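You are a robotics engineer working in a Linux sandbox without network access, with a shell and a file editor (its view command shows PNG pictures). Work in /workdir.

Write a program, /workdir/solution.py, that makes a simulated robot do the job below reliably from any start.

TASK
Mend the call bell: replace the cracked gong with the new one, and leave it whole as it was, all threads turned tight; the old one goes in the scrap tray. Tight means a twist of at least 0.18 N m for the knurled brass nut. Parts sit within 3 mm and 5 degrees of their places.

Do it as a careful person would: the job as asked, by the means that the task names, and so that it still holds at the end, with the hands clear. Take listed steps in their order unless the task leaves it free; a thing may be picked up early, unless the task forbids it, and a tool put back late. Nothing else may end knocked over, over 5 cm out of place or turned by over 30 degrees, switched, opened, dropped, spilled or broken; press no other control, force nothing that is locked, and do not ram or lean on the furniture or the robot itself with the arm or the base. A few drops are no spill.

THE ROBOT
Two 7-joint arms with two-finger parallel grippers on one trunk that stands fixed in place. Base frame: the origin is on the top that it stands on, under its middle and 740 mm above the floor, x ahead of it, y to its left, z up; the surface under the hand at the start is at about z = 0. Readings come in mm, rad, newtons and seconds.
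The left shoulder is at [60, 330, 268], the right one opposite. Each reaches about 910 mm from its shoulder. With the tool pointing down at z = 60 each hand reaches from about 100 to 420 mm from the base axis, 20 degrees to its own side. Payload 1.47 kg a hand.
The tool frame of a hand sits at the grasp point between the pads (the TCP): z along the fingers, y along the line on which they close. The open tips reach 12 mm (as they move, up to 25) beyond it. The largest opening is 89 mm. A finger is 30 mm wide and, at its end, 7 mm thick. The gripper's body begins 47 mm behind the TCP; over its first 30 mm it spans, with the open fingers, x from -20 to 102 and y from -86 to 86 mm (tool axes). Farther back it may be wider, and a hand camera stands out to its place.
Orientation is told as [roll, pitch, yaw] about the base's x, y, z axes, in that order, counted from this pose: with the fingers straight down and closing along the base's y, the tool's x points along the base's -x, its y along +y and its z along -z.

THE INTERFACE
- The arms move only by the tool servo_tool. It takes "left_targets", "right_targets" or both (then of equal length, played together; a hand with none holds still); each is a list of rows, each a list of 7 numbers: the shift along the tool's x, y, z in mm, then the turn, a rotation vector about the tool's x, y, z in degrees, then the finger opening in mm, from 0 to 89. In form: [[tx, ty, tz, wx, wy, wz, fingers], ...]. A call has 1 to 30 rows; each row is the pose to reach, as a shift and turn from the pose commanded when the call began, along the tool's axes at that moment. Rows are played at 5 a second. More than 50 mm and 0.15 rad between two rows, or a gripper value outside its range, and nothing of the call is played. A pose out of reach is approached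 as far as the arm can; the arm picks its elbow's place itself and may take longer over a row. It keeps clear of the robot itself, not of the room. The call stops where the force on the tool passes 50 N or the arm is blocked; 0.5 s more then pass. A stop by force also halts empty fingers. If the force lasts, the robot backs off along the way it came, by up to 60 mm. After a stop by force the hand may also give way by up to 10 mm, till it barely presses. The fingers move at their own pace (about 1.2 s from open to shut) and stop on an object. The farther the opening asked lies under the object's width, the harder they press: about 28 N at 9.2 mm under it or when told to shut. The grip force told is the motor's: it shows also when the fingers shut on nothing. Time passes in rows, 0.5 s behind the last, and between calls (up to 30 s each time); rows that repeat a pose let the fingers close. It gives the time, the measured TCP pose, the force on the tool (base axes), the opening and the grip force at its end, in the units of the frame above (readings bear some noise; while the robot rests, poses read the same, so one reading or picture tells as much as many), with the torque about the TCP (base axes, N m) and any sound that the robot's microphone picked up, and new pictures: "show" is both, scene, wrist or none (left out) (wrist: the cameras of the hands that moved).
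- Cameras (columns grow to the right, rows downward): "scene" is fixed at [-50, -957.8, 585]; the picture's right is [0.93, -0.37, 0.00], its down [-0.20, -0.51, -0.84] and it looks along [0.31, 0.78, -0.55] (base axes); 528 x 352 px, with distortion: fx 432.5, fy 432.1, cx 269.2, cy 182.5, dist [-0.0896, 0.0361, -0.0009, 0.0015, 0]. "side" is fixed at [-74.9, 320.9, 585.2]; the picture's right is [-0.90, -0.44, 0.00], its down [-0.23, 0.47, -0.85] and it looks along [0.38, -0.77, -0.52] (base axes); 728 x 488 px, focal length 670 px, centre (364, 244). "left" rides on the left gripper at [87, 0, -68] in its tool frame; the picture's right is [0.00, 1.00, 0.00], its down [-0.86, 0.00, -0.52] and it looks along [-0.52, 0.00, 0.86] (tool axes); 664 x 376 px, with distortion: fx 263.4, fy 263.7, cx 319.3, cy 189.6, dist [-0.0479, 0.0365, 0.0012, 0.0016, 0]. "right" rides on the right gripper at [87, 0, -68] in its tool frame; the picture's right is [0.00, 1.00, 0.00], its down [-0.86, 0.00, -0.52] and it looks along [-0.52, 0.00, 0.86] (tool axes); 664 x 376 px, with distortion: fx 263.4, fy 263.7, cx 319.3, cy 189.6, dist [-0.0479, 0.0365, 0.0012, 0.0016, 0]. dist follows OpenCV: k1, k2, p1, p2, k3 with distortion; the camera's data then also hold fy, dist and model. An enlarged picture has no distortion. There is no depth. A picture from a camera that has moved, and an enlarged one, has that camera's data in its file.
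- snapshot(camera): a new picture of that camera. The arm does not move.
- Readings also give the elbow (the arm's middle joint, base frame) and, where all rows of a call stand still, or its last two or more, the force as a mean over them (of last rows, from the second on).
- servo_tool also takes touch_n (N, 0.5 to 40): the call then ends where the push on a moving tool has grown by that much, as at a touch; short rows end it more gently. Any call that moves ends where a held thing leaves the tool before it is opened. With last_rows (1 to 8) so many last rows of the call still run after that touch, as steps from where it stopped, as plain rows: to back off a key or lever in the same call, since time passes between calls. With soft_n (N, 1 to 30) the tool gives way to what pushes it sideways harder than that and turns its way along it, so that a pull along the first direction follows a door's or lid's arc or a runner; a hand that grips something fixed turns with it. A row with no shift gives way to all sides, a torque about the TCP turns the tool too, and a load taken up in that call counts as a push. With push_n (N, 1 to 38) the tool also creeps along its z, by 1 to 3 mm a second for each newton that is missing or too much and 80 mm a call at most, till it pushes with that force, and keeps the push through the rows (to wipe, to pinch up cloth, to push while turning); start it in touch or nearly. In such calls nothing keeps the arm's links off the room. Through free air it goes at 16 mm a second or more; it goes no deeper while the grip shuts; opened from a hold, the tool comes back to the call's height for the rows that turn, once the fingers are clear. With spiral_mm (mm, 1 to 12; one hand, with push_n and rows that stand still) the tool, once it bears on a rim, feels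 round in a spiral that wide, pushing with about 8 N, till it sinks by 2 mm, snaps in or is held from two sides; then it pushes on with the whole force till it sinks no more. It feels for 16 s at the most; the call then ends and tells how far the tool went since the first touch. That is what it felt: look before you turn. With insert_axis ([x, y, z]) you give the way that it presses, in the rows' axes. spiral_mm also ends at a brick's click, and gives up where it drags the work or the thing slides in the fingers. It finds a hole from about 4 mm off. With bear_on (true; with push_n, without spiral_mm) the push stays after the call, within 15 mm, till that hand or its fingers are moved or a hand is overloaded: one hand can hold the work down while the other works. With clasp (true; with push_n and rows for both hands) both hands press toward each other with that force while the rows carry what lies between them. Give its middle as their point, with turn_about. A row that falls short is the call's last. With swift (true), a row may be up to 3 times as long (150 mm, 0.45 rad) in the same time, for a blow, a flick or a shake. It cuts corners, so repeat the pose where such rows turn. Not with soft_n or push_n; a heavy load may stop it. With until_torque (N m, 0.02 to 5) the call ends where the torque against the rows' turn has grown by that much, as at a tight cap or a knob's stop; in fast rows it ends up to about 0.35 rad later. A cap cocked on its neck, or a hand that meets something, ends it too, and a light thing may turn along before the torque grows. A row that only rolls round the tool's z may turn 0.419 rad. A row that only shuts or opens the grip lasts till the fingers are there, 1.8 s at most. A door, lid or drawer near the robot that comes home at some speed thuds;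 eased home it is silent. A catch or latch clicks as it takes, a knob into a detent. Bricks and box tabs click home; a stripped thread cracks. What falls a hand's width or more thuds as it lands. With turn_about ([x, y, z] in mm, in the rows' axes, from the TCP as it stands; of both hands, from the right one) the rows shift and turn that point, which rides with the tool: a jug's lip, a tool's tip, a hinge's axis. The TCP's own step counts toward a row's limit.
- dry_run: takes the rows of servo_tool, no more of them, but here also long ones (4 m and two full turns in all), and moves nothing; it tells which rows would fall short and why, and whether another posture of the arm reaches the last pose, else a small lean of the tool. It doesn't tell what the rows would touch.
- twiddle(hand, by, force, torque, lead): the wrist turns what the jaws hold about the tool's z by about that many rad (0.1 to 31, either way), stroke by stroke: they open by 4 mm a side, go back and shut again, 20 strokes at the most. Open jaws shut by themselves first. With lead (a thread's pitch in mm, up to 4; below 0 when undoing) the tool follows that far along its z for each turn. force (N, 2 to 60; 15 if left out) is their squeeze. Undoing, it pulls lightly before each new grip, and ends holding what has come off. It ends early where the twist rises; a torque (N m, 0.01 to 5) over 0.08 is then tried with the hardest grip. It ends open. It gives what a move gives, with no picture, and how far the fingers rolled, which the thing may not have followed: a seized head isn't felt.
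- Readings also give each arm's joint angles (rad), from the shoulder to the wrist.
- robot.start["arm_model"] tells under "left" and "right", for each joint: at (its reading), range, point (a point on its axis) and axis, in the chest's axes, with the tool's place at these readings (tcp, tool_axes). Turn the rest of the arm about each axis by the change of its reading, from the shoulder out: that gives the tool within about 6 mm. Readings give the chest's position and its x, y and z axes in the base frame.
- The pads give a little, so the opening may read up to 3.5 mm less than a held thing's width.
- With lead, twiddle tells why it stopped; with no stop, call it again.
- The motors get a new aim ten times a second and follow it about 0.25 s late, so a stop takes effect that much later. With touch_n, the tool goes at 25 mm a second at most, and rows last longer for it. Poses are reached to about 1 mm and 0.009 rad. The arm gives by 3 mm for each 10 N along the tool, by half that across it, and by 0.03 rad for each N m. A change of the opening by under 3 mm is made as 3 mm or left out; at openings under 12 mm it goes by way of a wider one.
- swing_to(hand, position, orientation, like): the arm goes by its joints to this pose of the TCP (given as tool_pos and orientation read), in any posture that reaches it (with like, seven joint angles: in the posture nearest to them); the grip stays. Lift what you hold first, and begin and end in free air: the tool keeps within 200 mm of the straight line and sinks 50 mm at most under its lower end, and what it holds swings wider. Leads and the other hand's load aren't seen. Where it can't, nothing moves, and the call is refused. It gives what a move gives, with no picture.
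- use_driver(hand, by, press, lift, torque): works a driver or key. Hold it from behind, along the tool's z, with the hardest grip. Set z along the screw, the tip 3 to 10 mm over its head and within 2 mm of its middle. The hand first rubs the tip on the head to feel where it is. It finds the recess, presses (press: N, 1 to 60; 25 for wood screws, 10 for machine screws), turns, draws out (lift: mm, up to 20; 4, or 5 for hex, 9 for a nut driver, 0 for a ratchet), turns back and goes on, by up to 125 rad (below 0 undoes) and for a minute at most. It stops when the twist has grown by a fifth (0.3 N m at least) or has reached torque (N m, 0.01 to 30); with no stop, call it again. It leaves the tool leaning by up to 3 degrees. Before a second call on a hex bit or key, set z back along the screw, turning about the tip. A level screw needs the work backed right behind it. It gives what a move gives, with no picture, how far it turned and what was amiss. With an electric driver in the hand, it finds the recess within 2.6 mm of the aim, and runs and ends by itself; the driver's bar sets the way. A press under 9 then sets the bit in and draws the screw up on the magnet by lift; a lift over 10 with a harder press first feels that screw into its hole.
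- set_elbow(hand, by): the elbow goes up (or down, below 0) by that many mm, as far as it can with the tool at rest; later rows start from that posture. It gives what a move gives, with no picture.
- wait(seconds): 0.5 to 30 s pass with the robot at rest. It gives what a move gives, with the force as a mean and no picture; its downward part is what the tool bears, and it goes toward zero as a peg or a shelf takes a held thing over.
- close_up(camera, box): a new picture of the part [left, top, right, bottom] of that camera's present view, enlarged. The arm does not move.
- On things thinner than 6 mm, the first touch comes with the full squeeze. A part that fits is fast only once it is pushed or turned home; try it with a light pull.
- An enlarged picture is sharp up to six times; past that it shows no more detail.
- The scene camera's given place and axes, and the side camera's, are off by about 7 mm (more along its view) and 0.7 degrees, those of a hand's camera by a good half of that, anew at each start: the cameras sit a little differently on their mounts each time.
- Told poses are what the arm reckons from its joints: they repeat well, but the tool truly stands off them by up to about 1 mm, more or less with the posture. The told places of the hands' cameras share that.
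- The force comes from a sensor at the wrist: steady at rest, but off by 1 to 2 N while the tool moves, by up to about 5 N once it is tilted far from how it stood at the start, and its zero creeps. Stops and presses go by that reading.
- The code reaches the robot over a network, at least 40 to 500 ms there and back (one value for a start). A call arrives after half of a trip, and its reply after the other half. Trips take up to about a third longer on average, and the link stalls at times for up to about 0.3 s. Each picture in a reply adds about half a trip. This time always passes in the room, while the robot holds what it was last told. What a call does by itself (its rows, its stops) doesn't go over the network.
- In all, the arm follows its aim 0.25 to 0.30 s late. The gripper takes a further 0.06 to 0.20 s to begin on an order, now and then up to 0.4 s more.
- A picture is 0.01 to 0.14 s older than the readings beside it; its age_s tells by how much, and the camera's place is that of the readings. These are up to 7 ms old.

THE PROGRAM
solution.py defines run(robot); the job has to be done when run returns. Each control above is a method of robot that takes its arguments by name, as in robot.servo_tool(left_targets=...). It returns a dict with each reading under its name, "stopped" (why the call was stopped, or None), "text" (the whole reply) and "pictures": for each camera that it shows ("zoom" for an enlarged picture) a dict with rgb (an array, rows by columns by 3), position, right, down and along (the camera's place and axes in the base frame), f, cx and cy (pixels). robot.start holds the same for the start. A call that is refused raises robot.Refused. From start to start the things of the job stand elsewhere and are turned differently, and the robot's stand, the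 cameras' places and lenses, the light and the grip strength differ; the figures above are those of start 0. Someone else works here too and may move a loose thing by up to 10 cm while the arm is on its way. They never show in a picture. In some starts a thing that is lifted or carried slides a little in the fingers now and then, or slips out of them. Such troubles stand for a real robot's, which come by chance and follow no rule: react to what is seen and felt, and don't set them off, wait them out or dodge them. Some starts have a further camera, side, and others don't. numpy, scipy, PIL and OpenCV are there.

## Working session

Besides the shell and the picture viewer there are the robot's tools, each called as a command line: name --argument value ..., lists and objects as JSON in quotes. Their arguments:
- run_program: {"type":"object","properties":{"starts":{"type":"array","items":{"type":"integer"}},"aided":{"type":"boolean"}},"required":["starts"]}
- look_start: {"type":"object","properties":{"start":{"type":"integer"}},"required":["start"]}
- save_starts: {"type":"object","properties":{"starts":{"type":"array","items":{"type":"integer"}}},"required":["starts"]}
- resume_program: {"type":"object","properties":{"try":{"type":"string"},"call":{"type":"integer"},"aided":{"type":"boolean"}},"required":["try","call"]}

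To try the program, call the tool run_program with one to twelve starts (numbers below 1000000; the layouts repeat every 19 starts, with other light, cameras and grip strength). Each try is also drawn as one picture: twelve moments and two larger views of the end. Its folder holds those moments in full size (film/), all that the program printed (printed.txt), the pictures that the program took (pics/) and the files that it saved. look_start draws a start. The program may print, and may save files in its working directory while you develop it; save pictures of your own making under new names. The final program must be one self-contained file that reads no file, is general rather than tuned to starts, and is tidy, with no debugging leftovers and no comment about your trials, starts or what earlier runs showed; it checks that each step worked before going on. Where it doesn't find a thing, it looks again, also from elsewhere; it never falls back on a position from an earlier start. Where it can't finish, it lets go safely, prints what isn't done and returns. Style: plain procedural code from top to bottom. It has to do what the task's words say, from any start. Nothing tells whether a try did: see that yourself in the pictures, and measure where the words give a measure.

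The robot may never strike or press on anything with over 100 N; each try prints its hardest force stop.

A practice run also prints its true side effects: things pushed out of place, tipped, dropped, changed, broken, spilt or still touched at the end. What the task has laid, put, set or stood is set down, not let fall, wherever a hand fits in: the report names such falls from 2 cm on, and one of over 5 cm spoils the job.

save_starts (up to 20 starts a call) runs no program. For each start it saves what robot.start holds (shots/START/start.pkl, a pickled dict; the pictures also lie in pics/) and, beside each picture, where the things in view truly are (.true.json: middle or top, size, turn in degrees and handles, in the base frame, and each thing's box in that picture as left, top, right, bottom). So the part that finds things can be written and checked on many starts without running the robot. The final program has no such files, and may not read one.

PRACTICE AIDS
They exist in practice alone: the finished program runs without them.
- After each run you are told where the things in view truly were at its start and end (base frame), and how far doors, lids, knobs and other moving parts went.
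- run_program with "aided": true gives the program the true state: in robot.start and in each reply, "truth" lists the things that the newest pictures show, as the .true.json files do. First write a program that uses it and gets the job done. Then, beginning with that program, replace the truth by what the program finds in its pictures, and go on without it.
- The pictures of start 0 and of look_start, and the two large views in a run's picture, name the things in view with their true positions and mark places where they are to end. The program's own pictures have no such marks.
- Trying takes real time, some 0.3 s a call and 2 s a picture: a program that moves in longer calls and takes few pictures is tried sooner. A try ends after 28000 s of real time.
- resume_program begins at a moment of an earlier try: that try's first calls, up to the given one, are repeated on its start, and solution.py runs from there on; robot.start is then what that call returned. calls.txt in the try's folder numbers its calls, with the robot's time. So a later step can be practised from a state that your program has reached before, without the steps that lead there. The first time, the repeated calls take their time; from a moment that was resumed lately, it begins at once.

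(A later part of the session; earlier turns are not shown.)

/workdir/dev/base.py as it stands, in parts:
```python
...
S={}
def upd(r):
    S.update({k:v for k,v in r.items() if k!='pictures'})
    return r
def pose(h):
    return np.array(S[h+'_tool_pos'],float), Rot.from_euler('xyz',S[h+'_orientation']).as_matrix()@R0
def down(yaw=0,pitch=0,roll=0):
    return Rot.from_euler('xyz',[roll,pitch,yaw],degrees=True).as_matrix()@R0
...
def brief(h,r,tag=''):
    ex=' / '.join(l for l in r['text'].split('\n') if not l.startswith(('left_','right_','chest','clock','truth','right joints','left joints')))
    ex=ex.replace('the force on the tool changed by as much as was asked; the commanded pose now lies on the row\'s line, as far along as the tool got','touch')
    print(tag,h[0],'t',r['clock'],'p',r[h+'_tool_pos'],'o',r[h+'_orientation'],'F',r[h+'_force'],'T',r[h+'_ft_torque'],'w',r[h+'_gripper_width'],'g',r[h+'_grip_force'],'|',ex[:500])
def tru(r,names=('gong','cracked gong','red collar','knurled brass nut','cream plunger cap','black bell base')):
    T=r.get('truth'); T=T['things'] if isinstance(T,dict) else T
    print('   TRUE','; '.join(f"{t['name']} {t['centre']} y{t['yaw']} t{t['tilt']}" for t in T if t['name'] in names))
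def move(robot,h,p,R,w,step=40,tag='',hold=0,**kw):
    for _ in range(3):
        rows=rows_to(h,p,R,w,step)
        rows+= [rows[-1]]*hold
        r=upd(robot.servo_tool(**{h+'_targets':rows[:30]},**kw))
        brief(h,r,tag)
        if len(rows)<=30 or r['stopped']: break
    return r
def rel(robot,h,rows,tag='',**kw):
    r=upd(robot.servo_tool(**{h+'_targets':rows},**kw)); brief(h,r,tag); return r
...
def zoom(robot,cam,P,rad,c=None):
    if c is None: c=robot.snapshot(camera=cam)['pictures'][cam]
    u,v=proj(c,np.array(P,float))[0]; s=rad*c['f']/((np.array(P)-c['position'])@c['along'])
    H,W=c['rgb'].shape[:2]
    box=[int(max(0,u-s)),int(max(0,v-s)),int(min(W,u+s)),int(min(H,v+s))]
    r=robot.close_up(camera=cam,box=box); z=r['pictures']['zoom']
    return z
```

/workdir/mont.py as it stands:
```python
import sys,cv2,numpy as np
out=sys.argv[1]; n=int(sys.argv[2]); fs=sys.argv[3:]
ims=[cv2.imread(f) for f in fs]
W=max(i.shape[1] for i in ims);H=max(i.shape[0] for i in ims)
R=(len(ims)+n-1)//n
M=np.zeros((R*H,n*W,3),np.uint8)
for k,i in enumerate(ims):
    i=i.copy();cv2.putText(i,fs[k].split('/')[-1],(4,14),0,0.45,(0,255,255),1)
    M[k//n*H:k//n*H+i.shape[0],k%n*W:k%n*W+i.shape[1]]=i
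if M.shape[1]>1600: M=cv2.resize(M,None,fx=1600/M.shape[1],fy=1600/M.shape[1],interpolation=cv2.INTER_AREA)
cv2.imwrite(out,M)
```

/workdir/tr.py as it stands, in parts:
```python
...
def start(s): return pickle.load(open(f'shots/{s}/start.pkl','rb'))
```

```bash
cd /workdir; d=$(ls -d runs/* | tail -1); echo $d; cat $d/printed.txt | sed -E 's/gong \[173[^;]*;//; s/red collar[^;]*;//; s/cracked gong[^;]*;//; s/knurled[^;]*;//' | cut -c1-230; ls $d/pics | grep zoom
```

```text
runs/004_start2
 r t 64.2 p [320.2, -280.4, 98.9] o [-0.004, 0.0, 0.004] F [0.0, 0.0, 0.0] T [0.0, 0.0, 0.0] w 40.1 g 0.1 | 
 r t 65.4 p [320.4, -280.5, 99.1] o [0.003, 0.004, 0.004] F [0.0, -0.2, 0.0] T [0.03, -0.01, 0.0] w 40.1 g 0.1 | 
 r t 66.5 p [319.8, -279.6, 98.9] o [0.0, -0.009, -0.005] F [0.0, 0.1, 0.1] T [-0.01, 0.0, 0.0] w 40.1 g 0.1 | 
 r t 67.7 p [320.4, -279.8, 99.3] o [0.004, 0.004, -0.005] F [-0.1, 0.0, -0.1] T [0.01, -0.02, 0.0] w 40.1 g 0.1 | 
 r t 69.7 p [320.2, -280.3, 99.4] o [0.002, 0.003, 0.004] F [0.3, -2.4, 0.2] T [-0.07, -0.03, 0.01] w 18.0 g 27.5 | 
   TRUE    cream plunger cap [320.0, -280.0, 77.0] y-90.0 t0;  black bell base [320.0, -280.0, 40.0] y-90.0 t0
 r t 71.2 p [320.2, -280.4, 99.4] o [0.003, 0.003, 0.004] F [0.7, -0.4, -3.0] T [-0.01, -0.05, 0.0] w 18.0 g 27.8 | 
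   TRUE    cream plunger cap [320.0, -280.0, 77.0] y-90.0 t0;  black bell base [320.0, -280.0, 40.0] y-90.0 t0
 r t 72.8 p [320.0, -280.4, 99.8] o [0.003, 0.003, 0.004] F [0.0, 0.2, -8.4] T [-0.03, 0.0, 0.0] w 18.0 g 28.2 | 
   TRUE    cream plunger cap [320.0, -280.0, 78.0] y-90.0 t0;  black bell base [320.0, -280.0, 40.0] y-90.0 t0
 r t 74.3 p [320.0, -280.0, 101.5] o [0.003, 0.003, 0.004] F [0.0, 0.1, -8.4] T [-0.01, -0.01, 0.0] w 18.0 g 27.8 | 
   TRUE    cream plunger cap [320.0, -280.0, 79.0] y-90.0 t0;  black bell base [320.0, -280.0, 42.0] y-90.0 t0
 r t 75.8 p [320.3, -279.7, 102.9] o [0.003, 0.003, 0.004] F [0.0, 0.0, -8.4] T [-0.01, 0.01, 0.0] w 18.0 g 27.7 | 
   TRUE    cream plunger cap [320.0, -280.0, 81.0] y-90.0 t0;  black bell base [320.0, -280.0, 43.0] y-90.0 t0
 r t 77.3 p [320.4, -280.1, 104.3] o [0.003, 0.003, 0.004] F [0.2, 0.0, -8.2] T [0.01, 0.03, -0.01] w 18.0 g 27.5 | 
   TRUE    cream plunger cap [320.0, -280.0, 82.0] y-90.0 t0;  black bell base [320.0, -280.0, 45.0] y-90.0 t0
 r t 78.8 p [320.0, -279.7, 105.9] o [0.003, 0.003, 0.004] F [0.2, 0.1, -8.5] T [-0.01, 0.03, -0.01] w 18.0 g 27.9 | 
   TRUE    cream plunger cap [320.0, -280.0, 84.0] y-90.0 t0;  black bell base [320.0, -280.0, 46.0] y-90.0 t0
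 r t 80.3 p [319.9, -279.9, 107.4] o [0.003, 0.003, 0.004] F [0.1, 0.2, -8.4] T [-0.02, 0.02, -0.01] w 18.0 g 27.6 | 
   TRUE    cream plunger cap [320.0, -280.0, 85.0] y-90.0 t0;  black bell base [320.0, -280.0, 48.0] y-90.0 t0
 r t 81.8 p [319.6, -279.9, 108.8] o [0.003, 0.003, 0.004] F [0.0, 0.2, -8.4] T [-0.03, 0.01, 0.0] w 18.0 g 27.6 | 
   TRUE    cream plunger cap [319.0, -280.0, 87.0] y-90.0 t0;  black bell base [319.0, -280.0, 49.0] y-90.0 t0
 r t 83.3 p [320.3, -279.6, 110.2] o [0.003, 0.003, 0.004] F [0.1, 0.3, -8.5] T [-0.05, 0.02, 0.0] w 18.0 g 28.2 | 
   TRUE    cream plunger cap [320.0, -279.0, 88.0] y-90.0 t0;  black bell base [320.0, -279.0, 50.0] y-90.0 t0
 r t 84.9 p [320.3, -279.5, 111.8] o [0.003, 0.003, 0.004] F [0.1, 0.1, -8.5] T [-0.02, 0.02, 0.0] w 18.0 g 28.4 | 
   TRUE    cream plunger cap [320.0, -279.0, 90.0] y-90.0 t0;  black bell base [320.0, -279.0, 52.0] y-90.0 t0
 r t 87.1 p [320.4, -279.4, 134.8] o [0.003, 0.003, 0.004] F [-0.1, -0.1, -8.7] T [0.03, -0.02, 0.0] w 18.0 g 27.9 | 
   TRUE    cream plunger cap [320.0, -279.0, 113.0] y-90.0 t0;  black bell base [320.0, -279.0, 75.0] y-90.0 t0
061_zoom.json
061_zoom.png
064_zoom.json
064_zoom.png
066_zoom.json
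066_zoom.png
```

```bash
cd /workdir
cat >> dev/base.py <<'E'
def fk(m,q):
    R=np.eye(3);t=np.zeros(3);pts=[]
    for a,p,ax,qq in zip(m['at'],m['point'],m['axis'],q):
        p=np.array(p);ax=np.array(ax);pts.append(R@p+t)
        Q=Rot.from_rotvec(ax/np.linalg.norm(ax)*(qq-a)).as_matrix()
        t=R@(p-Q@p)+t;R=R@Q
    return np.array(pts+[R@m['tcp']+t])+[0,0,268]
def joints(robot,h,M=None):
    q=S[h+'_joint angles'];P=fk((M or robot.start['arm_model'])[h],q)
    print('   q',q,'elbow',P[3].round(),'j6',P[5].round())
def lean(az,th):
    a,t=np.radians([az,th]);u=np.array([np.cos(a),np.sin(a),0]);Z=np.array([0,0,1.])
    z=u*np.sin(t)-Z*np.cos(t);x=u*np.cos(t)+Z*np.sin(t)
    return np.c_[x,np.cross(z,x),z]
def tip(w): return float(np.interp(w,[0,18,24,30,40,56,62,75,89],[24.8,25.7,25.7,25.4,24.9,22.5,21,17.8,12.8]))
E
cat > dev/e4.py <<'E'
def run(robot):
    upd(robot.start)
    B=np.array([270,-430,0.])
    h,o='right','left'
    move(robot,h,[250,-600,280],down(45),40)
    move(robot,h,B+[0,-40,170],down(100),40); joints(robot,h)
    u=B-[60,330,0];u/=np.linalg.norm(u);az=np.degrees(np.arctan2(u[1],u[0]))
    move(robot,o,[300,-100,280],down(50),76)
    move(robot,o,B-u*200+[0,0,220],lean(az,30),76); joints(robot,o)
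    R=lean(az,66)
    def tcp(c): return c+15*R[:,0]-tip(76)*R[:,2]
    move(robot,o,tcp(B-u*80+[0,0,60]),R,76); joints(robot,o)
    move(robot,o,tcp(B-u*10+[0,0,22]),R,72,step=15,hold=1,show='both'); joints(robot,o)
    move(robot,o,tcp(B-u*10+[0,0,0]),R,72,step=1,touch_n=3)
    for k in range(3):
        d=R.T@[0,0,-1.2]
        r=rel(robot,o,[[*d,0,0,0,72]]*3)
    zoom(robot,'side',B+[0,0,50],120)
    zoom(robot,'scene',B+[0,50,80],220)
    move(robot,h,B+[0,0,150],lean(az,0),40,hold=1); joints(robot,h)
    r=move(robot,h,B+[0,0,99],lean(az,0),40,step=5,hold=1,touch_n=5,show='both'); joints(robot,h);tru(r);brief(o,r)
    zoom(robot,'side',B+[0,0,80],120)
    zoom(robot,'scene',B+[0,0,80],120)
E
cat dev/base.py dev/e4.py > solution.py
```

```text
(no output)
```

run_program --starts '[1]' --aided true

```text
start 1: the program ran to its end; ended at 30 s after 22 calls; force stops 0; side effects: none; picture: runs/005_start1/film.png
truly, at the start (base frame, mm): gong middle [264.0, -218.0, 13.0], turned -156.0 degrees; red collar middle [270.0, -430.0, 51.0], turned -90.0 degrees; knurled brass nut middle [270.0, -430.0, 61.0], turned -90.0 degrees; cream plunger cap middle [270.0, -430.0, 77.0], turned -90.0 degrees; cracked gong middle [270.0, -430.0, 34.0], turned -90.0 degrees; scrap top [298.0, -643.0, 4.0], turned -105.0 degrees; brown cover frame middle [300.0, -55.0, 5.0], turned -3.0 degrees; green fuse carrier middle [390.0, 100.0, 11.0], turned -91.0 degrees; red lens middle [310.0, 75.0, 6.0], turned -90.0 degrees; scrap tray middle [298.0, -643.0, 15.0], turned -105.0 degrees; brown fan knob middle [195.0, 75.0, 7.0], turned -92.0 degrees; switch board leaflet middle [569.0, 300.0, 133.0], turned -90.0 degrees
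truly, at the end (base frame, mm): gong middle [264.0, -218.0, 13.0], turned -156.0 degrees; red collar middle [270.0, -430.0, 51.0], turned -90.0 degrees; knurled brass nut middle [270.0, -430.0, 61.0], turned -90.0 degrees; cream plunger cap middle [270.0, -430.0, 77.0], turned -90.0 degrees; cracked gong middle [270.0, -430.0, 34.0], turned -90.0 degrees; scrap top [298.0, -643.0, 4.0], turned -105.0 degrees; black bell base middle [270.0, -430.0, 40.0], turned -90.0 degrees; scrap tray middle [298.0, -643.0, 15.0], turned -105.0 degrees; brown cover frame middle [300.0, -55.0, 5.0], turned -3.0 degrees; call bell leaflet middle [560.0, -521.0, 133.0], turned -90.0 degrees; brown fan knob middle [195.0, 75.0, 7.0], turned -92.0 degrees; red lens middle [310.0, 75.0, 6.0], turned -90.0 degrees; green fuse carrier middle [390.0, 100.0, 11.0], turned -91.0 degrees
 can: row 1 (row 1: the arm would meet the other arm; short by 29.0 mm and 0.105 rad)
   q [1.018, 0.089, 0.255, 2.133, 0.051, 0.457, -0.199] elbow [ 89. 258. 555.] j6 [180. -49. 410.]
 l t 11.9 p [227.1, -221.6, 224.8] o [-0.031, 0.469, 1.709] F [-0.3, 0.1, -0.3] T [-0.04, -0.04, 0.04] w 72.0 g 0.0 | left hand out of reach, approached as far as the arm can: row 1 (row 1: the arm would meet the other arm; short by 15.0 mm and 0.035 rad)
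   q [1.018, 0.087, 0.255, 2.133, 0.051, 0.456, -0.199] elbow [ 89. 258. 556.] j6 [180. -49. 411.]
 l t 14.3 p [227.6, -224.0, 222.6] o [-0.035, 0.482, 1.708] F [-0.3, 0.0, -0.2] T [-0.02, -0.03, 0.05] w 72.0 g 0.1 | left hand out of reach, approached as far as the arm can: row 7 (row 7: the arm would meet the other arm; short by 3.0 mm and 0.0 rad)
 l t 15.7 p [227.6, -224.0, 222.6] o [-0.035, 0.482, 1.708] F [-0.2, 0.0, -0.2] T [-0.02, -0.01, 0.04] w 72.0 g 0.0 | left hand out of reach, approached as far as the arm can: row 3 (row 3: the arm would meet the other arm; short by 3.0 mm and 0.0 rad)
 l t 17.1 p [227.6, -224.0, 222.6] o [-0.035, 0.482, 1.708] F [-0.3, -0.1, -0.3] T [-0.01, -0.04, 0.05] w 72.0 g 0.1 | left hand out of reach, approached as far as the arm can: row 3 (row 3: the arm would meet the other arm; short by 3.0 mm and 0.0 rad)
 l t 18.6 p [227.8, -223.9, 221.7] o [-0.035, 0.48, 1.709] F [-0.6, 0.0, -0.3] T [-0.03, -0.08, 0.07] w 72.0 g 0.1 | 
 l t 19.9 p [228.0, -222.7, 220.3] o [-0.035, 0.482, 1.709] F [-0.4, 0.1, -0.2] T [-0.02, -0.04, 0.05] w 72.0 g 0.0 | 
 l t 21.3 p [227.0, -222.6, 219.4] o [-0.035, 0.482, 1.709] F [-0.3, -0.1, -0.2] T [0.0, -0.04, 0.05] w 72.0 g 0.2 | 
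 r t 24.4 p [269.9, -429.2, 149.6] o [-0.001, 0.003, 1.846] F [0.1, -0.1, 0.0] T [0.02, 0.02, 0.0] w 40.0 g 0.1 | 
   q [-0.684, -0.84, 0.257, 2.927, 0.218, 1.044, 0.675] elbow [ -74. -203.  501.] j6 [ 207. -384.  396.]
 r t 27.6 p [270.2, -429.7, 99.0] o [0.002, -0.002, 1.836] F [0.0, 0.2, 0.1] T [-0.03, 0.0, 0.0] w 40.0 g 0.0 | 
   q [-0.674, -0.695, 0.288, 3.014, 0.253, 0.819, 0.682] elbow [ -47. -225.  525.] j6 [ 209. -386.  346.]
   TRUE gong [264.0, -218.0, 13.0] y-156.0 t0; red collar [270.0, -430.0, 51.0] y-90.0 t0; knurled brass nut [270.0, -430.0, 61.0] y-90.0 t0; cream plunger cap [270.0, -430.0, 77.0] y-90.0 t0; cracked gong [270.0, -430.0, 34.0] y-90.0 t0; black bell base [270.0, -430.0, 40.0] y-90.0 t0
 l t 27.6 p [227.1, -222.6, 219.3] o [-0.035, 0.482, 1.709] F [-0.2, 0.1, -0.2] T [-0.02, -0.03, 0.04] w 72.0 g 0.0 |
```

```bash
cd /workdir; d=$(ls -d runs/* | tail -1); echo $d; head -12 $d/printed.txt | cut -c1-330; python3 mont.py pics/m.png 2 $(ls $d/pics/*zoom*.png) $(ls $d/pics/*left.png | tail -1) $(ls $d/pics/*right.png | tail -1)
```

```text
runs/005_start1
 r t 2.2 p [250.1, -599.3, 280.9] o [0.002, 0.002, 0.782] F [0.2, -0.1, 0.0] T [0.0, 0.04, 0.0] w 40.0 g 0.0 | 
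 r t 4.5 p [269.3, -471.2, 169.9] o [0.001, 0.005, 1.749] F [-0.4, -0.1, 0.1] T [0.0, -0.07, 0.0] w 40.0 g 0.0 | 
   q [-0.798, -0.759, 0.204, 2.833, 0.157, 1.059, 0.667] elbow [ -47. -205.  516.] j6 [ 212. -419.  416.]
 l t 6.8 p [300.0, -99.8, 280.6] o [0.002, 0.002, 0.874] F [0.2, -0.6, 0.0] T [0.08, 0.03, 0.0] w 75.9 g 0.0 | 
 l t 9.3 p [226.8, -220.3, 227.2] o [-0.037, 0.463, 1.707] F [-0.1, 0.1, -0.3] T [-0.04, -0.01, 0.02] w 75.9 g 0.2 | left hand out of reach, approached as far as the arm can: row 9 (row 9: the arm would meet the other arm; short by 21.0 mm and 0.14 rad)
   q [1.019, 0.082, 0.253, 2.129, 0.038, 0.471, -0.187] elbow [ 88. 259. 556.] j6 [180. -48. 414.]
 l t 10.4 p [227.1, -221.6, 224.7] o [-0.031, 0.469, 1.71] F [-0.3, 0.1, -0.2] T [-0.03, -0.04, 0.04] w 75.9 g 0.1 | left hand out of reach, approached as far as the arm can: row 1 (row 1: the arm would meet the other arm; short by 29.0 mm and 0.105 rad)
   q [1.018, 0.089, 0.255, 2.133, 0.051, 0.457, -0.199] elbow [ 89. 258. 555.] j6 [180. -49. 410.]
 l t 11.9 p [227.1, -221.6, 224.8] o [-0.031, 0.469, 1.709] F [-0.3, 0.1, -0.3] T [-0.04, -0.04, 0.04] w 72.0 g 0.0 | left hand out of reach, approached as far as the arm can: row 1 (row 1: the arm would meet the other arm; short by 15.0 mm and 0.035 rad)
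   q [1.018, 0.087, 0.255, 2.133, 0.051, 0.456, -0.199] elbow [ 89. 258. 556.] j6 [180. -49. 411.]
 l t 14.3 p [227.6, -224.0, 222.6] o [-0.035, 0.482, 1.708] F [-0.3, 0.0, -0.2] T [-0.02, -0.03, 0.05] w 72.0 g 0.1 | left hand out of reach, approached as far as the arm can: row 7 (row 7: the arm would meet the other arm; short by 3.0 mm and 0.0 rad)
 l t 15.7 p [227.6, -224.0, 222.6] o [-0.035, 0.482, 1.708] F [-0.2, 0.0, -0.2] T [-0.02, -0.01, 0.04] w 72.0 g 0.0 | left hand out of reach, approached as far as the arm can: row 3 (row 3: the arm would meet the other arm; short by 3.0 mm and 0.0 rad)
```

View /workdir/pics/m.png

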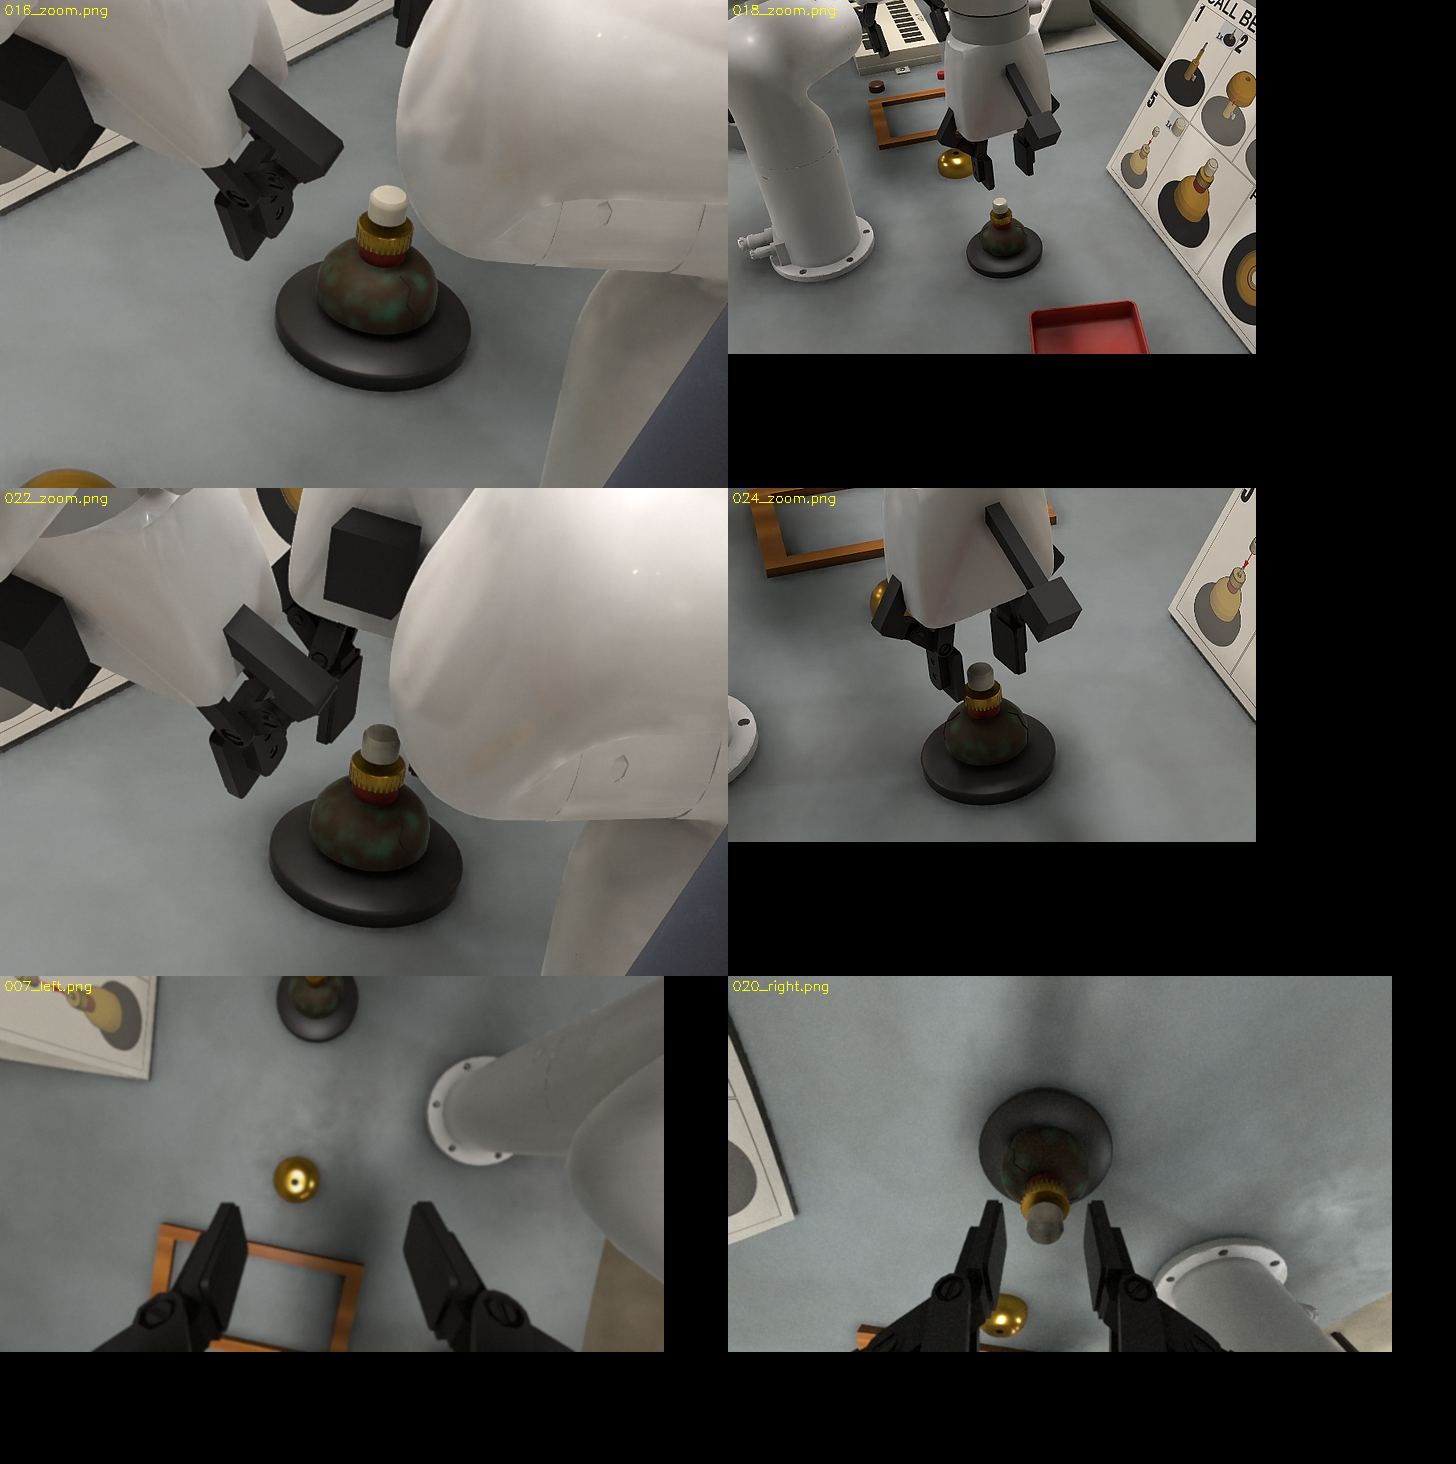

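```bash
cd /workdir
cat > dev/e4.py <<'E'
def run(robot):
    upd(robot.start)
    B=np.array([270,-430,0.])
    h,o='right','left'
    move(robot,h,[250,-600,280],down(45),40)
    move(robot,h,B+[0,-60,200],down(100),40); joints(robot,h)
    az=-85;u=np.array([np.cos(np.radians(az)),np.sin(np.radians(az)),0])
    move(robot,o,[300,-100,280],down(50),76)
    move(robot,o,B-u*290+[0,0,160],lean(az,30),76); joints(robot,o)
    R=lean(az,66)
    def tcp(c): return c+15*R[:,0]-tip(76)*R[:,2]
    move(robot,o,tcp(B-u*180+[0,0,70]),R,76); joints(robot,o)
    move(robot,o,tcp(B-u*70+[0,0,45]),R,76); joints(robot,o)
    move(robot,o,tcp(B-u*10+[0,0,22]),R,72,step=15,hold=1,show='both'); joints(robot,o)
    move(robot,o,tcp(B-u*10+[0,0,0]),R,72,step=1,touch_n=3)
    for k in range(3):
        d=R.T@[0,0,-1.2]
        r=rel(robot,o,[[*d,0,0,0,72]]*3)
    move(robot,h,B+[0,-30,150],lean(az,0),40,hold=1); joints(robot,h)
    r=move(robot,h,B+[0,0,99],lean(az,0),40,step=5,hold=1,touch_n=5,show='both'); joints(robot,h);tru(r);brief(o,r)
    zoom(robot,'side',B+[0,50,80],200)
    zoom(robot,'scene',B+[0,0,80],120)
E
cat dev/base.py dev/e4.py > solution.py
```

```text
(no output)
```

run_program --starts '[1]' --aided true

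```text
start 1: the program ran to its end; ended at 29 s after 17 calls; force stops 0; side effects: cb base is still touched; picture: runs/006_start1/film.png
truly, at the start (base frame, mm): gong middle [264.0, -218.0, 13.0], turned -156.0 degrees; red collar middle [270.0, -430.0, 51.0], turned -90.0 degrees; knurled brass nut middle [270.0, -430.0, 61.0], turned -90.0 degrees; cream plunger cap middle [270.0, -430.0, 77.0], turned -90.0 degrees; cracked gong middle [270.0, -430.0, 34.0], turned -90.0 degrees; scrap top [298.0, -643.0, 4.0], turned -105.0 degrees; brown cover frame middle [300.0, -55.0, 5.0], turned -3.0 degrees; green fuse carrier middle [390.0, 100.0, 11.0], turned -91.0 degrees; red lens middle [310.0, 75.0, 6.0], turned -90.0 degrees; scrap tray middle [298.0, -643.0, 15.0], turned -105.0 degrees; brown fan knob middle [195.0, 75.0, 7.0], turned -92.0 degrees; switch board leaflet middle [569.0, 300.0, 133.0], turned -90.0 degrees
truly, at the end (base frame, mm): gong middle [264.0, -218.0, 13.0], turned -156.0 degrees; red collar middle [270.0, -430.0, 51.0], turned -90.0 degrees; knurled brass nut middle [270.0, -430.0, 61.0], turned -90.0 degrees; cream plunger cap middle [270.0, -430.0, 77.0], turned -90.0 degrees; cracked gong middle [270.0, -430.0, 34.0], turned -90.0 degrees; scrap top [298.0, -643.0, 4.0], turned -105.0 degrees; black bell base middle [270.0, -430.0, 40.0], turned -90.0 degrees; scrap tray middle [298.0, -643.0, 15.0], turned -105.0 degrees; call bell leaflet middle [560.0, -521.0, 133.0], turned -90.0 degrees; brown cover frame middle [300.0, -55.0, 5.0], turned -3.0 degrees
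.751] F [0.0, 0.3, 0.4] T [-0.06, -0.01, 0.0] w 40.0 g 0.0 | 
   q [-0.84, -0.735, 0.164, 2.733, 0.124, 1.136, 0.621] elbow [ -39. -207.  520.] j6 [ 214. -438.  447.]
 l t 6.8 p [299.9, -99.2, 279.8] o [-0.005, 0.0, 0.874] F [0.2, -0.2, -0.4] T [0.03, 0.02, 0.0] w 75.9 g 0.0 | 
 l t 9.2 p [244.4, -141.2, 160.4] o [0.005, 0.521, 1.66] F [-0.7, 0.1, -0.2] T [-0.03, -0.05, 0.06] w 75.9 g 0.0 | 
   q [0.967, -0.007, 0.25, 2.449, 0.621, 0.237, -0.838] elbow [ 77. 282. 561.] j6 [174.  20. 349.]
 l t 11.4 p [253.6, -241.6, 90.9] o [-0.009, 1.154, 1.649] F [-0.8, -0.1, -0.6] T [-0.06, -0.04, 0.17] w 75.9 g 0.0 | 
   q [1.114, 0.426, 0.065, 2.18, 2.677, 0.644, -2.918] elbow [131. 177. 513.] j6 [219. -48. 258.]
 l t 12.8 p [264.5, -349.7, 65.4] o [-0.002, 1.15, 1.656] F [-0.3, -0.1, -0.4] T [-0.02, -0.01, 0.12] w 75.9 g 0.1 | 
   q [1.342, 0.745, -0.108, 1.724, 2.667, 0.529, -2.749] elbow [119. 100. 448.] j6 [ 218. -156.  230.]
 l t 15.0 p [266.4, -410.5, 43.2] o [0.005, 1.152, 1.663] F [-0.5, -0.5, -0.7] T [-0.07, -0.01, 0.13] w 72.0 g 0.0 | 
   q [1.363, 0.967, -0.103, 1.389, 2.634, 0.419, -2.665] elbow [121.  66. 391.] j6 [ 215. -217.  205.]
 l t 18.3 p [267.7, -410.6, 35.3] o [0.002, 1.151, 1.662] F [-0.4, 0.3, -0.1] T [-0.1, -0.07, 0.18] w 72.0 g 0.1 | stopped in row 11 (left hand): touch
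 l t 19.8 p [267.3, -410.6, 35.3] o [-0.002, 1.152, 1.658] F [-0.5, 0.6, 2.0] T [-0.06, -0.13, 0.18] w 72.0 g 0.6 | 
 l t 21.2 p [267.3, -410.7, 35.2] o [-0.005, 1.154, 1.655] F [-1.0, 1.3, 2.9] T [-0.1, -0.18, 0.21] w 72.5 g 1.2 | 
 l t 22.6 p [267.7, -410.9, 35.1] o [-0.007, 1.154, 1.653] F [-0.8, 1.7, 3.9] T [-0.09, -0.21, 0.22] w 72.5 g 1.5 | 
 r t 24.1 p [270.3, -459.8, 149.9] o [0.0, 0.0, 1.658] F [-0.1, -0.1, 0.2] T [0.02, -0.01, 0.0] w 40.0 g 0.1 | 
   q [-0.796, -0.754, 0.251, 2.885, 0.204, 1.004, 0.763] elbow [ -45. -204.  516.] j6 [ 213. -410.  397.]
 r t 27.5 p [269.7, -430.5, 99.1] o [-0.002, -0.002, 1.658] F [-0.1, 0.0, -0.1] T [-0.01, -0.01, 0.0] w 40.0 g 0.1 | 
   q [-0.709, -0.703, 0.326, 3.014, 0.29, 0.826, 0.829] elbow [ -44. -219.  524.] j6 [ 209. -385.  346.]
   TRUE gong [264.0, -218.0, 13.0] y-156.0 t0; red collar [270.0, -430.0, 51.0] y-90.0 t0; knurled brass nut [270.0, -430.0, 61.0] y-90.0 t0; cream plunger cap [270.0, -430.0, 77.0] y-90.0 t0; cracked gong [270.0, -430.0, 34.0] y-90.0 t0; black bell base [270.0, -430.0, 40.0] y-90.0 t0
 l t 27.5 p [267.7, -410.9, 35.1] o [-0.009, 1.154, 1.653] F [-0.8, 1.6, 4.1] T [-0.06, -0.21, 0.21] w 72.5 g 1.2 |
```

```bash
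cd /workdir; d=$(ls -d runs/* | tail -1); echo $d; head -14 $d/printed.txt | tail -10| cut -c1-330; python3 mont.py pics/m.png 2 $(ls $d/pics/*zoom*.png) $(ls $d/pics/*left.png | tail -1) $(ls $d/pics/*right.png | tail -1)
```

```text
runs/006_start1
 l t 9.2 p [244.4, -141.2, 160.4] o [0.005, 0.521, 1.66] F [-0.7, 0.1, -0.2] T [-0.03, -0.05, 0.06] w 75.9 g 0.0 | 
   q [0.967, -0.007, 0.25, 2.449, 0.621, 0.237, -0.838] elbow [ 77. 282. 561.] j6 [174.  20. 349.]
 l t 11.4 p [253.6, -241.6, 90.9] o [-0.009, 1.154, 1.649] F [-0.8, -0.1, -0.6] T [-0.06, -0.04, 0.17] w 75.9 g 0.0 | 
   q [1.114, 0.426, 0.065, 2.18, 2.677, 0.644, -2.918] elbow [131. 177. 513.] j6 [219. -48. 258.]
 l t 12.8 p [264.5, -349.7, 65.4] o [-0.002, 1.15, 1.656] F [-0.3, -0.1, -0.4] T [-0.02, -0.01, 0.12] w 75.9 g 0.1 | 
   q [1.342, 0.745, -0.108, 1.724, 2.667, 0.529, -2.749] elbow [119. 100. 448.] j6 [ 218. -156.  230.]
 l t 15.0 p [266.4, -410.5, 43.2] o [0.005, 1.152, 1.663] F [-0.5, -0.5, -0.7] T [-0.07, -0.01, 0.13] w 72.0 g 0.0 | 
   q [1.363, 0.967, -0.103, 1.389, 2.634, 0.419, -2.665] elbow [121.  66. 391.] j6 [ 215. -217.  205.]
 l t 18.3 p [267.7, -410.6, 35.3] o [0.002, 1.151, 1.662] F [-0.4, 0.3, -0.1] T [-0.1, -0.07, 0.18] w 72.0 g 0.1 | stopped in row 11 (left hand): touch
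 l t 19.8 p [267.3, -410.6, 35.3] o [-0.002, 1.152, 1.658] F [-0.5, 0.6, 2.0] T [-0.06, -0.13, 0.18] w 72.0 g 0.6 | 
```

View /workdir/pics/m.png

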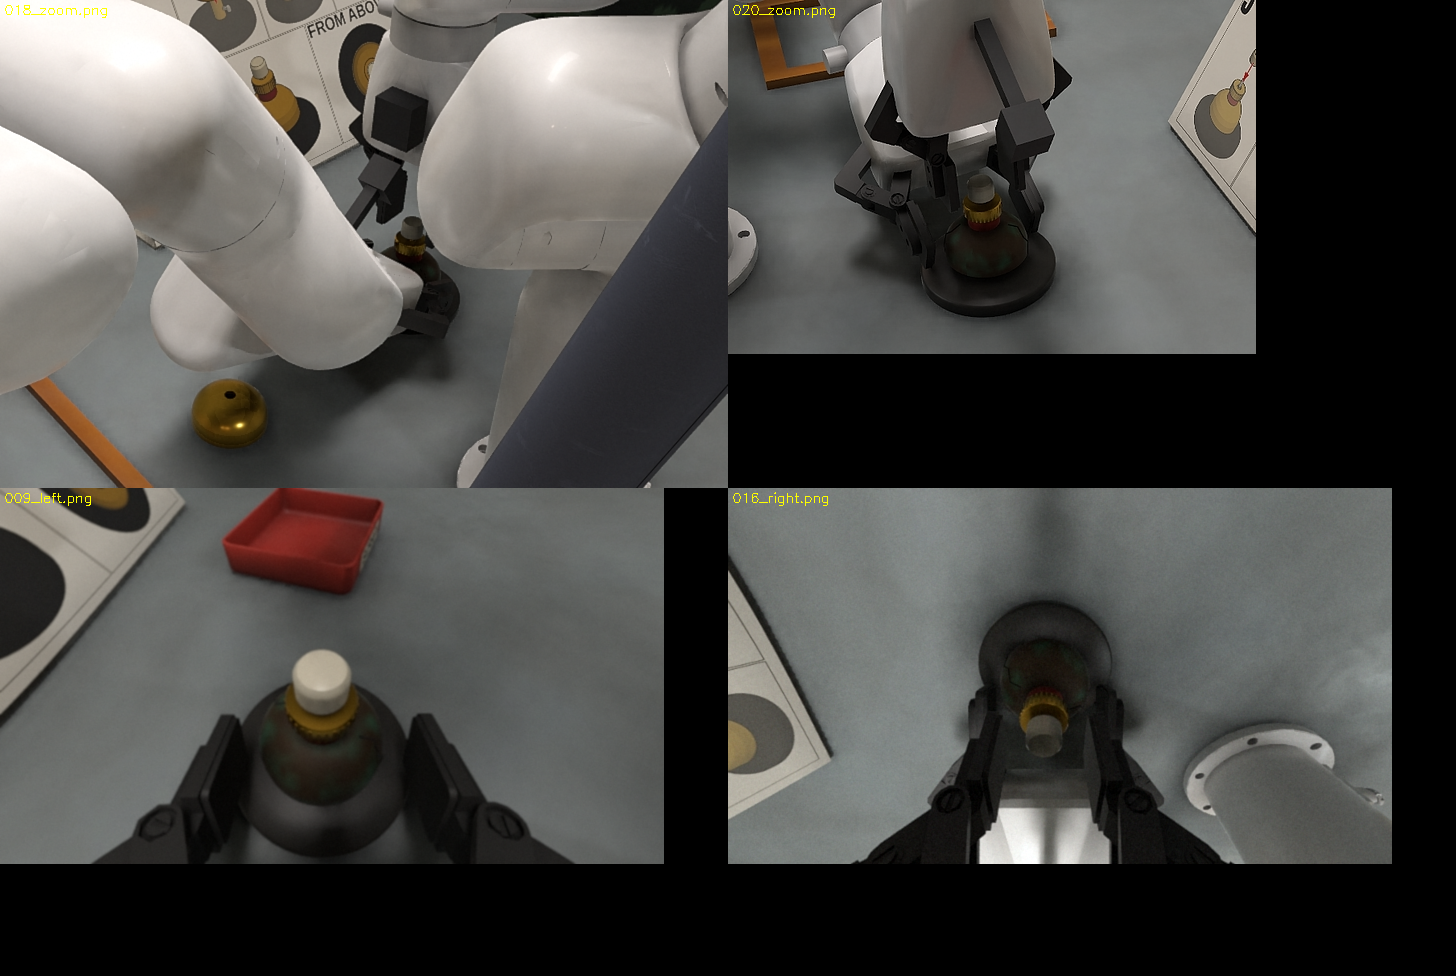

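```bash
cd /workdir
cat > dev/e5.py <<'E'
def run(robot):
    upd(robot.start)
    B=np.array([270,-430,0.])
    h,o='right','left'
    R=pose(o)[1]
    for k in range(5):
        d=R.T@[0,0,-2]
        r=rel(robot,o,[[*d,0,0,0,72]]*3)
    r=rel(robot,h,[[0,0,0,0,0,0,5]]*3)
    for k in range(10):
        r=rel(robot,h,[[0,0,-1.5,0,0,0,5]]*3); print('      L',r['left_tool_pos'],r['left_force'])
    r=rel(robot,h,[[0,0,-20,0,0,0,5]]*3,show='both'); tru(r)
    zoom(robot,'left',B+[0,0,50],60)
    zoom(robot,'scene',B+[0,0,60],70)
    zoom(robot,'right',B+[0,0,110],40)
E
cat dev/base.py dev/e5.py > solution.py
```

```text
(no output)
```

resume_program --try "runs/006_start1" --call 17 --aided true

```text
start 1: the program ran to its end; ended at 58 s after 23 calls; force stops 0; side effects: cb base is still touched; cb button is still touched; picture: runs/007_start1/film.png
truly, at the start (base frame, mm): gong middle [264.0, -218.0, 13.0], turned -156.0 degrees; red collar middle [270.0, -430.0, 51.0], turned -90.0 degrees; knurled brass nut middle [270.0, -430.0, 61.0], turned -90.0 degrees; cream plunger cap middle [270.0, -430.0, 77.0], turned -90.0 degrees; cracked gong middle [270.0, -430.0, 34.0], turned -90.0 degrees; scrap top [298.0, -643.0, 4.0], turned -105.0 degrees; brown cover frame middle [300.0, -55.0, 5.0], turned -3.0 degrees; green fuse carrier middle [390.0, 100.0, 11.0], turned -91.0 degrees; red lens middle [310.0, 75.0, 6.0], turned -90.0 degrees; scrap tray middle [298.0, -643.0, 15.0], turned -105.0 degrees; brown fan knob middle [195.0, 75.0, 7.0], turned -92.0 degrees; switch board leaflet middle [569.0, 300.0, 133.0], turned -90.0 degrees
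truly, at the end (base frame, mm): gong middle [264.0, -218.0, 13.0], turned -156.0 degrees; red collar middle [269.0, -431.0, 51.0], turned -91.0 degrees; knurled brass nut middle [269.0, -431.0, 61.0], turned -91.0 degrees; cream plunger cap middle [270.0, -430.0, 111.0], turned -88.0 degrees; cracked gong middle [269.0, -431.0, 34.0], turned -91.0 degrees; scrap top [298.0, -643.0, 4.0], turned -105.0 degrees; black bell base middle [269.0, -431.0, 40.0], turned -91.0 degrees; scrap tray middle [298.0, -643.0, 15.0], turned -105.0 degrees; call bell leaflet middle [560.0, -521.0, 133.0], turned -90.0 degrees; brown cover frame middle [300.0, -55.0, 5.0], turned -3.0 degrees
3.6] o [-0.009, 1.158, 1.649] F [-2.1, 6.9, 10.7] T [0.01, 0.24, -0.07] w 75.9 g 10.4 | 
 l t 36.1 p [268.3, -410.9, 34.4] o [0.003, 1.167, 1.665] F [-1.1, 7.5, 13.5] T [-0.07, -0.07, 0.24] w 72.0 g 9.5 | 
 l t 37.5 p [268.3, -410.9, 34.4] o [0.003, 1.169, 1.665] F [-1.3, 8.9, 15.9] T [-0.08, -0.04, 0.24] w 72.0 g 10.0 | 
 r t 39.4 p [270.1, -430.6, 99.5] o [0.0, 0.0, 1.657] F [2.5, -0.1, 0.0] T [-0.03, 0.11, -0.01] w 17.7 g 28.3 | 
 r t 40.8 p [270.1, -430.7, 99.5] o [0.0, -0.002, 1.657] F [2.8, -1.4, -2.4] T [0.02, 0.05, -0.02] w 17.7 g 28.0 | 
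      L [268.3, -411.1, 34.4] [-1.4, 9.2, 16.0]
 r t 42.2 p [270.0, -430.8, 99.6] o [0.0, -0.002, 1.657] F [4.5, -1.8, -5.5] T [-0.02, 0.05, -0.01] w 17.9 g 28.6 | 
      L [268.3, -411.2, 34.4] [-1.2, 9.1, 16.1]
 r t 43.6 p [269.4, -431.0, 99.8] o [0.0, 0.002, 1.657] F [5.0, -6.0, -10.6] T [-0.16, -0.03, -0.02] w 17.9 g 27.6 | 
      L [268.3, -411.8, 34.8] [-0.9, 7.8, 15.8]
 r t 45.0 p [269.7, -430.8, 104.4] o [-0.002, 0.002, 1.657] F [0.8, -2.6, -0.5] T [-0.14, 0.0, -0.02] w 17.9 g 28.1 | heard: pop
      L [268.1, -412.0, 34.8] [-1.1, 7.2, 15.6]
 r t 46.4 p [269.5, -430.8, 106.2] o [-0.002, 0.004, 1.658] F [0.8, -4.1, -1.3] T [-0.15, 0.0, -0.01] w 17.9 g 27.4 | 
      L [268.0, -412.0, 34.8] [-1.0, 7.2, 15.6]
 r t 47.8 p [269.4, -430.0, 107.9] o [0.0, 0.0, 1.658] F [-0.5, -1.1, 0.5] T [-0.08, 0.06, -0.01] w 17.9 g 27.9 | 
      L [268.0, -412.0, 34.8] [-1.1, 7.3, 15.6]
 r t 49.2 p [269.6, -429.8, 108.9] o [-0.002, 0.0, 1.658] F [-0.1, 0.2, -0.2] T [-0.04, -0.01, 0.0] w 17.9 g 27.7 | 
      L [268.0, -412.1, 34.8] [-1.0, 7.0, 15.5]
 r t 50.6 p [269.6, -429.9, 111.1] o [-0.002, 0.0, 1.658] F [0.0, 0.0, -0.3] T [-0.01, 0.02, 0.0] w 17.9 g 27.9 | 
      L [268.0, -412.1, 34.8] [-1.1, 7.1, 15.4]
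 r t 52.1 p [270.1, -430.4, 112.5] o [-0.002, 0.0, 1.658] F [-0.2, 0.2, -0.2] T [-0.03, -0.02, 0.0] w 17.9 g 27.7 | 
      L [268.0, -412.2, 34.8] [-1.1, 6.8, 15.3]
 r t 53.5 p [269.7, -430.0, 114.6] o [-0.002, 0.0, 1.658] F [-0.1, 0.2, -0.3] T [-0.05, -0.02, 0.0] w 17.9 g 27.7 | 
      L [268.0, -412.2, 34.8] [-1.2, 6.8, 15.4]
 r t 54.9 p [269.6, -429.7, 134.0] o [-0.002, 0.0, 1.658] F [0.0, 0.1, -0.2] T [-0.03, 0.01, 0.0] w 17.9 g 27.9 | 
   TRUE gong [264.0, -218.0, 13.0] y-156.0 t0; red collar [269.0, -431.0, 51.0] y-91.0 t0; knurled brass nut [269.0, -431.0, 61.0] y-91.0 t0; cream plunger cap [270.0, -430.0, 112.0] y-88.0 t0; cracked gong [269.0, -431.0, 34.0] y-91.0 t0; black bell base [269.0, -431.0, 40.0] y-91.0 t0
```

```bash
cd /workdir; d=$(ls -d runs/* | tail -1); echo $d; head -12 $d/printed.txt | cut -c1-230; python3 mont.py pics/m.png 2 $(ls $d/pics/*zoom*.png | tail -3) 
```

```text
runs/007_start1
 l t 30.8 p [267.9, -411.2, 34.8] o [-0.01, 1.158, 1.651] F [-0.3, 2.3, 6.0] T [-0.09, -0.23, 0.2] w 72.5 g 1.5 | 
 l t 32.8 p [268.2, -412.2, 34.8] o [-0.012, 1.16, 1.646] F [-0.4, 1.1, 7.7] T [-0.11, -0.25, 0.19] w 72.9 g 1.7 | 
 l t 34.7 p [268.1, -411.2, 33.6] o [-0.009, 1.158, 1.649] F [-2.1, 6.9, 10.7] T [0.01, 0.24, -0.07] w 75.9 g 10.4 | 
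 l t 36.1 p [268.3, -410.9, 34.4] o [0.003, 1.167, 1.665] F [-1.1, 7.5, 13.5] T [-0.07, -0.07, 0.24] w 72.0 g 9.5 | 
 l t 37.5 p [268.3, -410.9, 34.4] o [0.003, 1.169, 1.665] F [-1.3, 8.9, 15.9] T [-0.08, -0.04, 0.24] w 72.0 g 10.0 | 
 r t 39.4 p [270.1, -430.6, 99.5] o [0.0, 0.0, 1.657] F [2.5, -0.1, 0.0] T [-0.03, 0.11, -0.01] w 17.7 g 28.3 | 
 r t 40.8 p [270.1, -430.7, 99.5] o [0.0, -0.002, 1.657] F [2.8, -1.4, -2.4] T [0.02, 0.05, -0.02] w 17.7 g 28.0 | 
      L [268.3, -411.1, 34.4] [-1.4, 9.2, 16.0]
 r t 42.2 p [270.0, -430.8, 99.6] o [0.0, -0.002, 1.657] F [4.5, -1.8, -5.5] T [-0.02, 0.05, -0.01] w 17.9 g 28.6 | 
      L [268.3, -411.2, 34.4] [-1.2, 9.1, 16.1]
 r t 43.6 p [269.4, -431.0, 99.8] o [0.0, 0.002, 1.657] F [5.0, -6.0, -10.6] T [-0.16, -0.03, -0.02] w 17.9 g 27.6 | 
      L [268.3, -411.8, 34.8] [-0.9, 7.8, 15.8]
```

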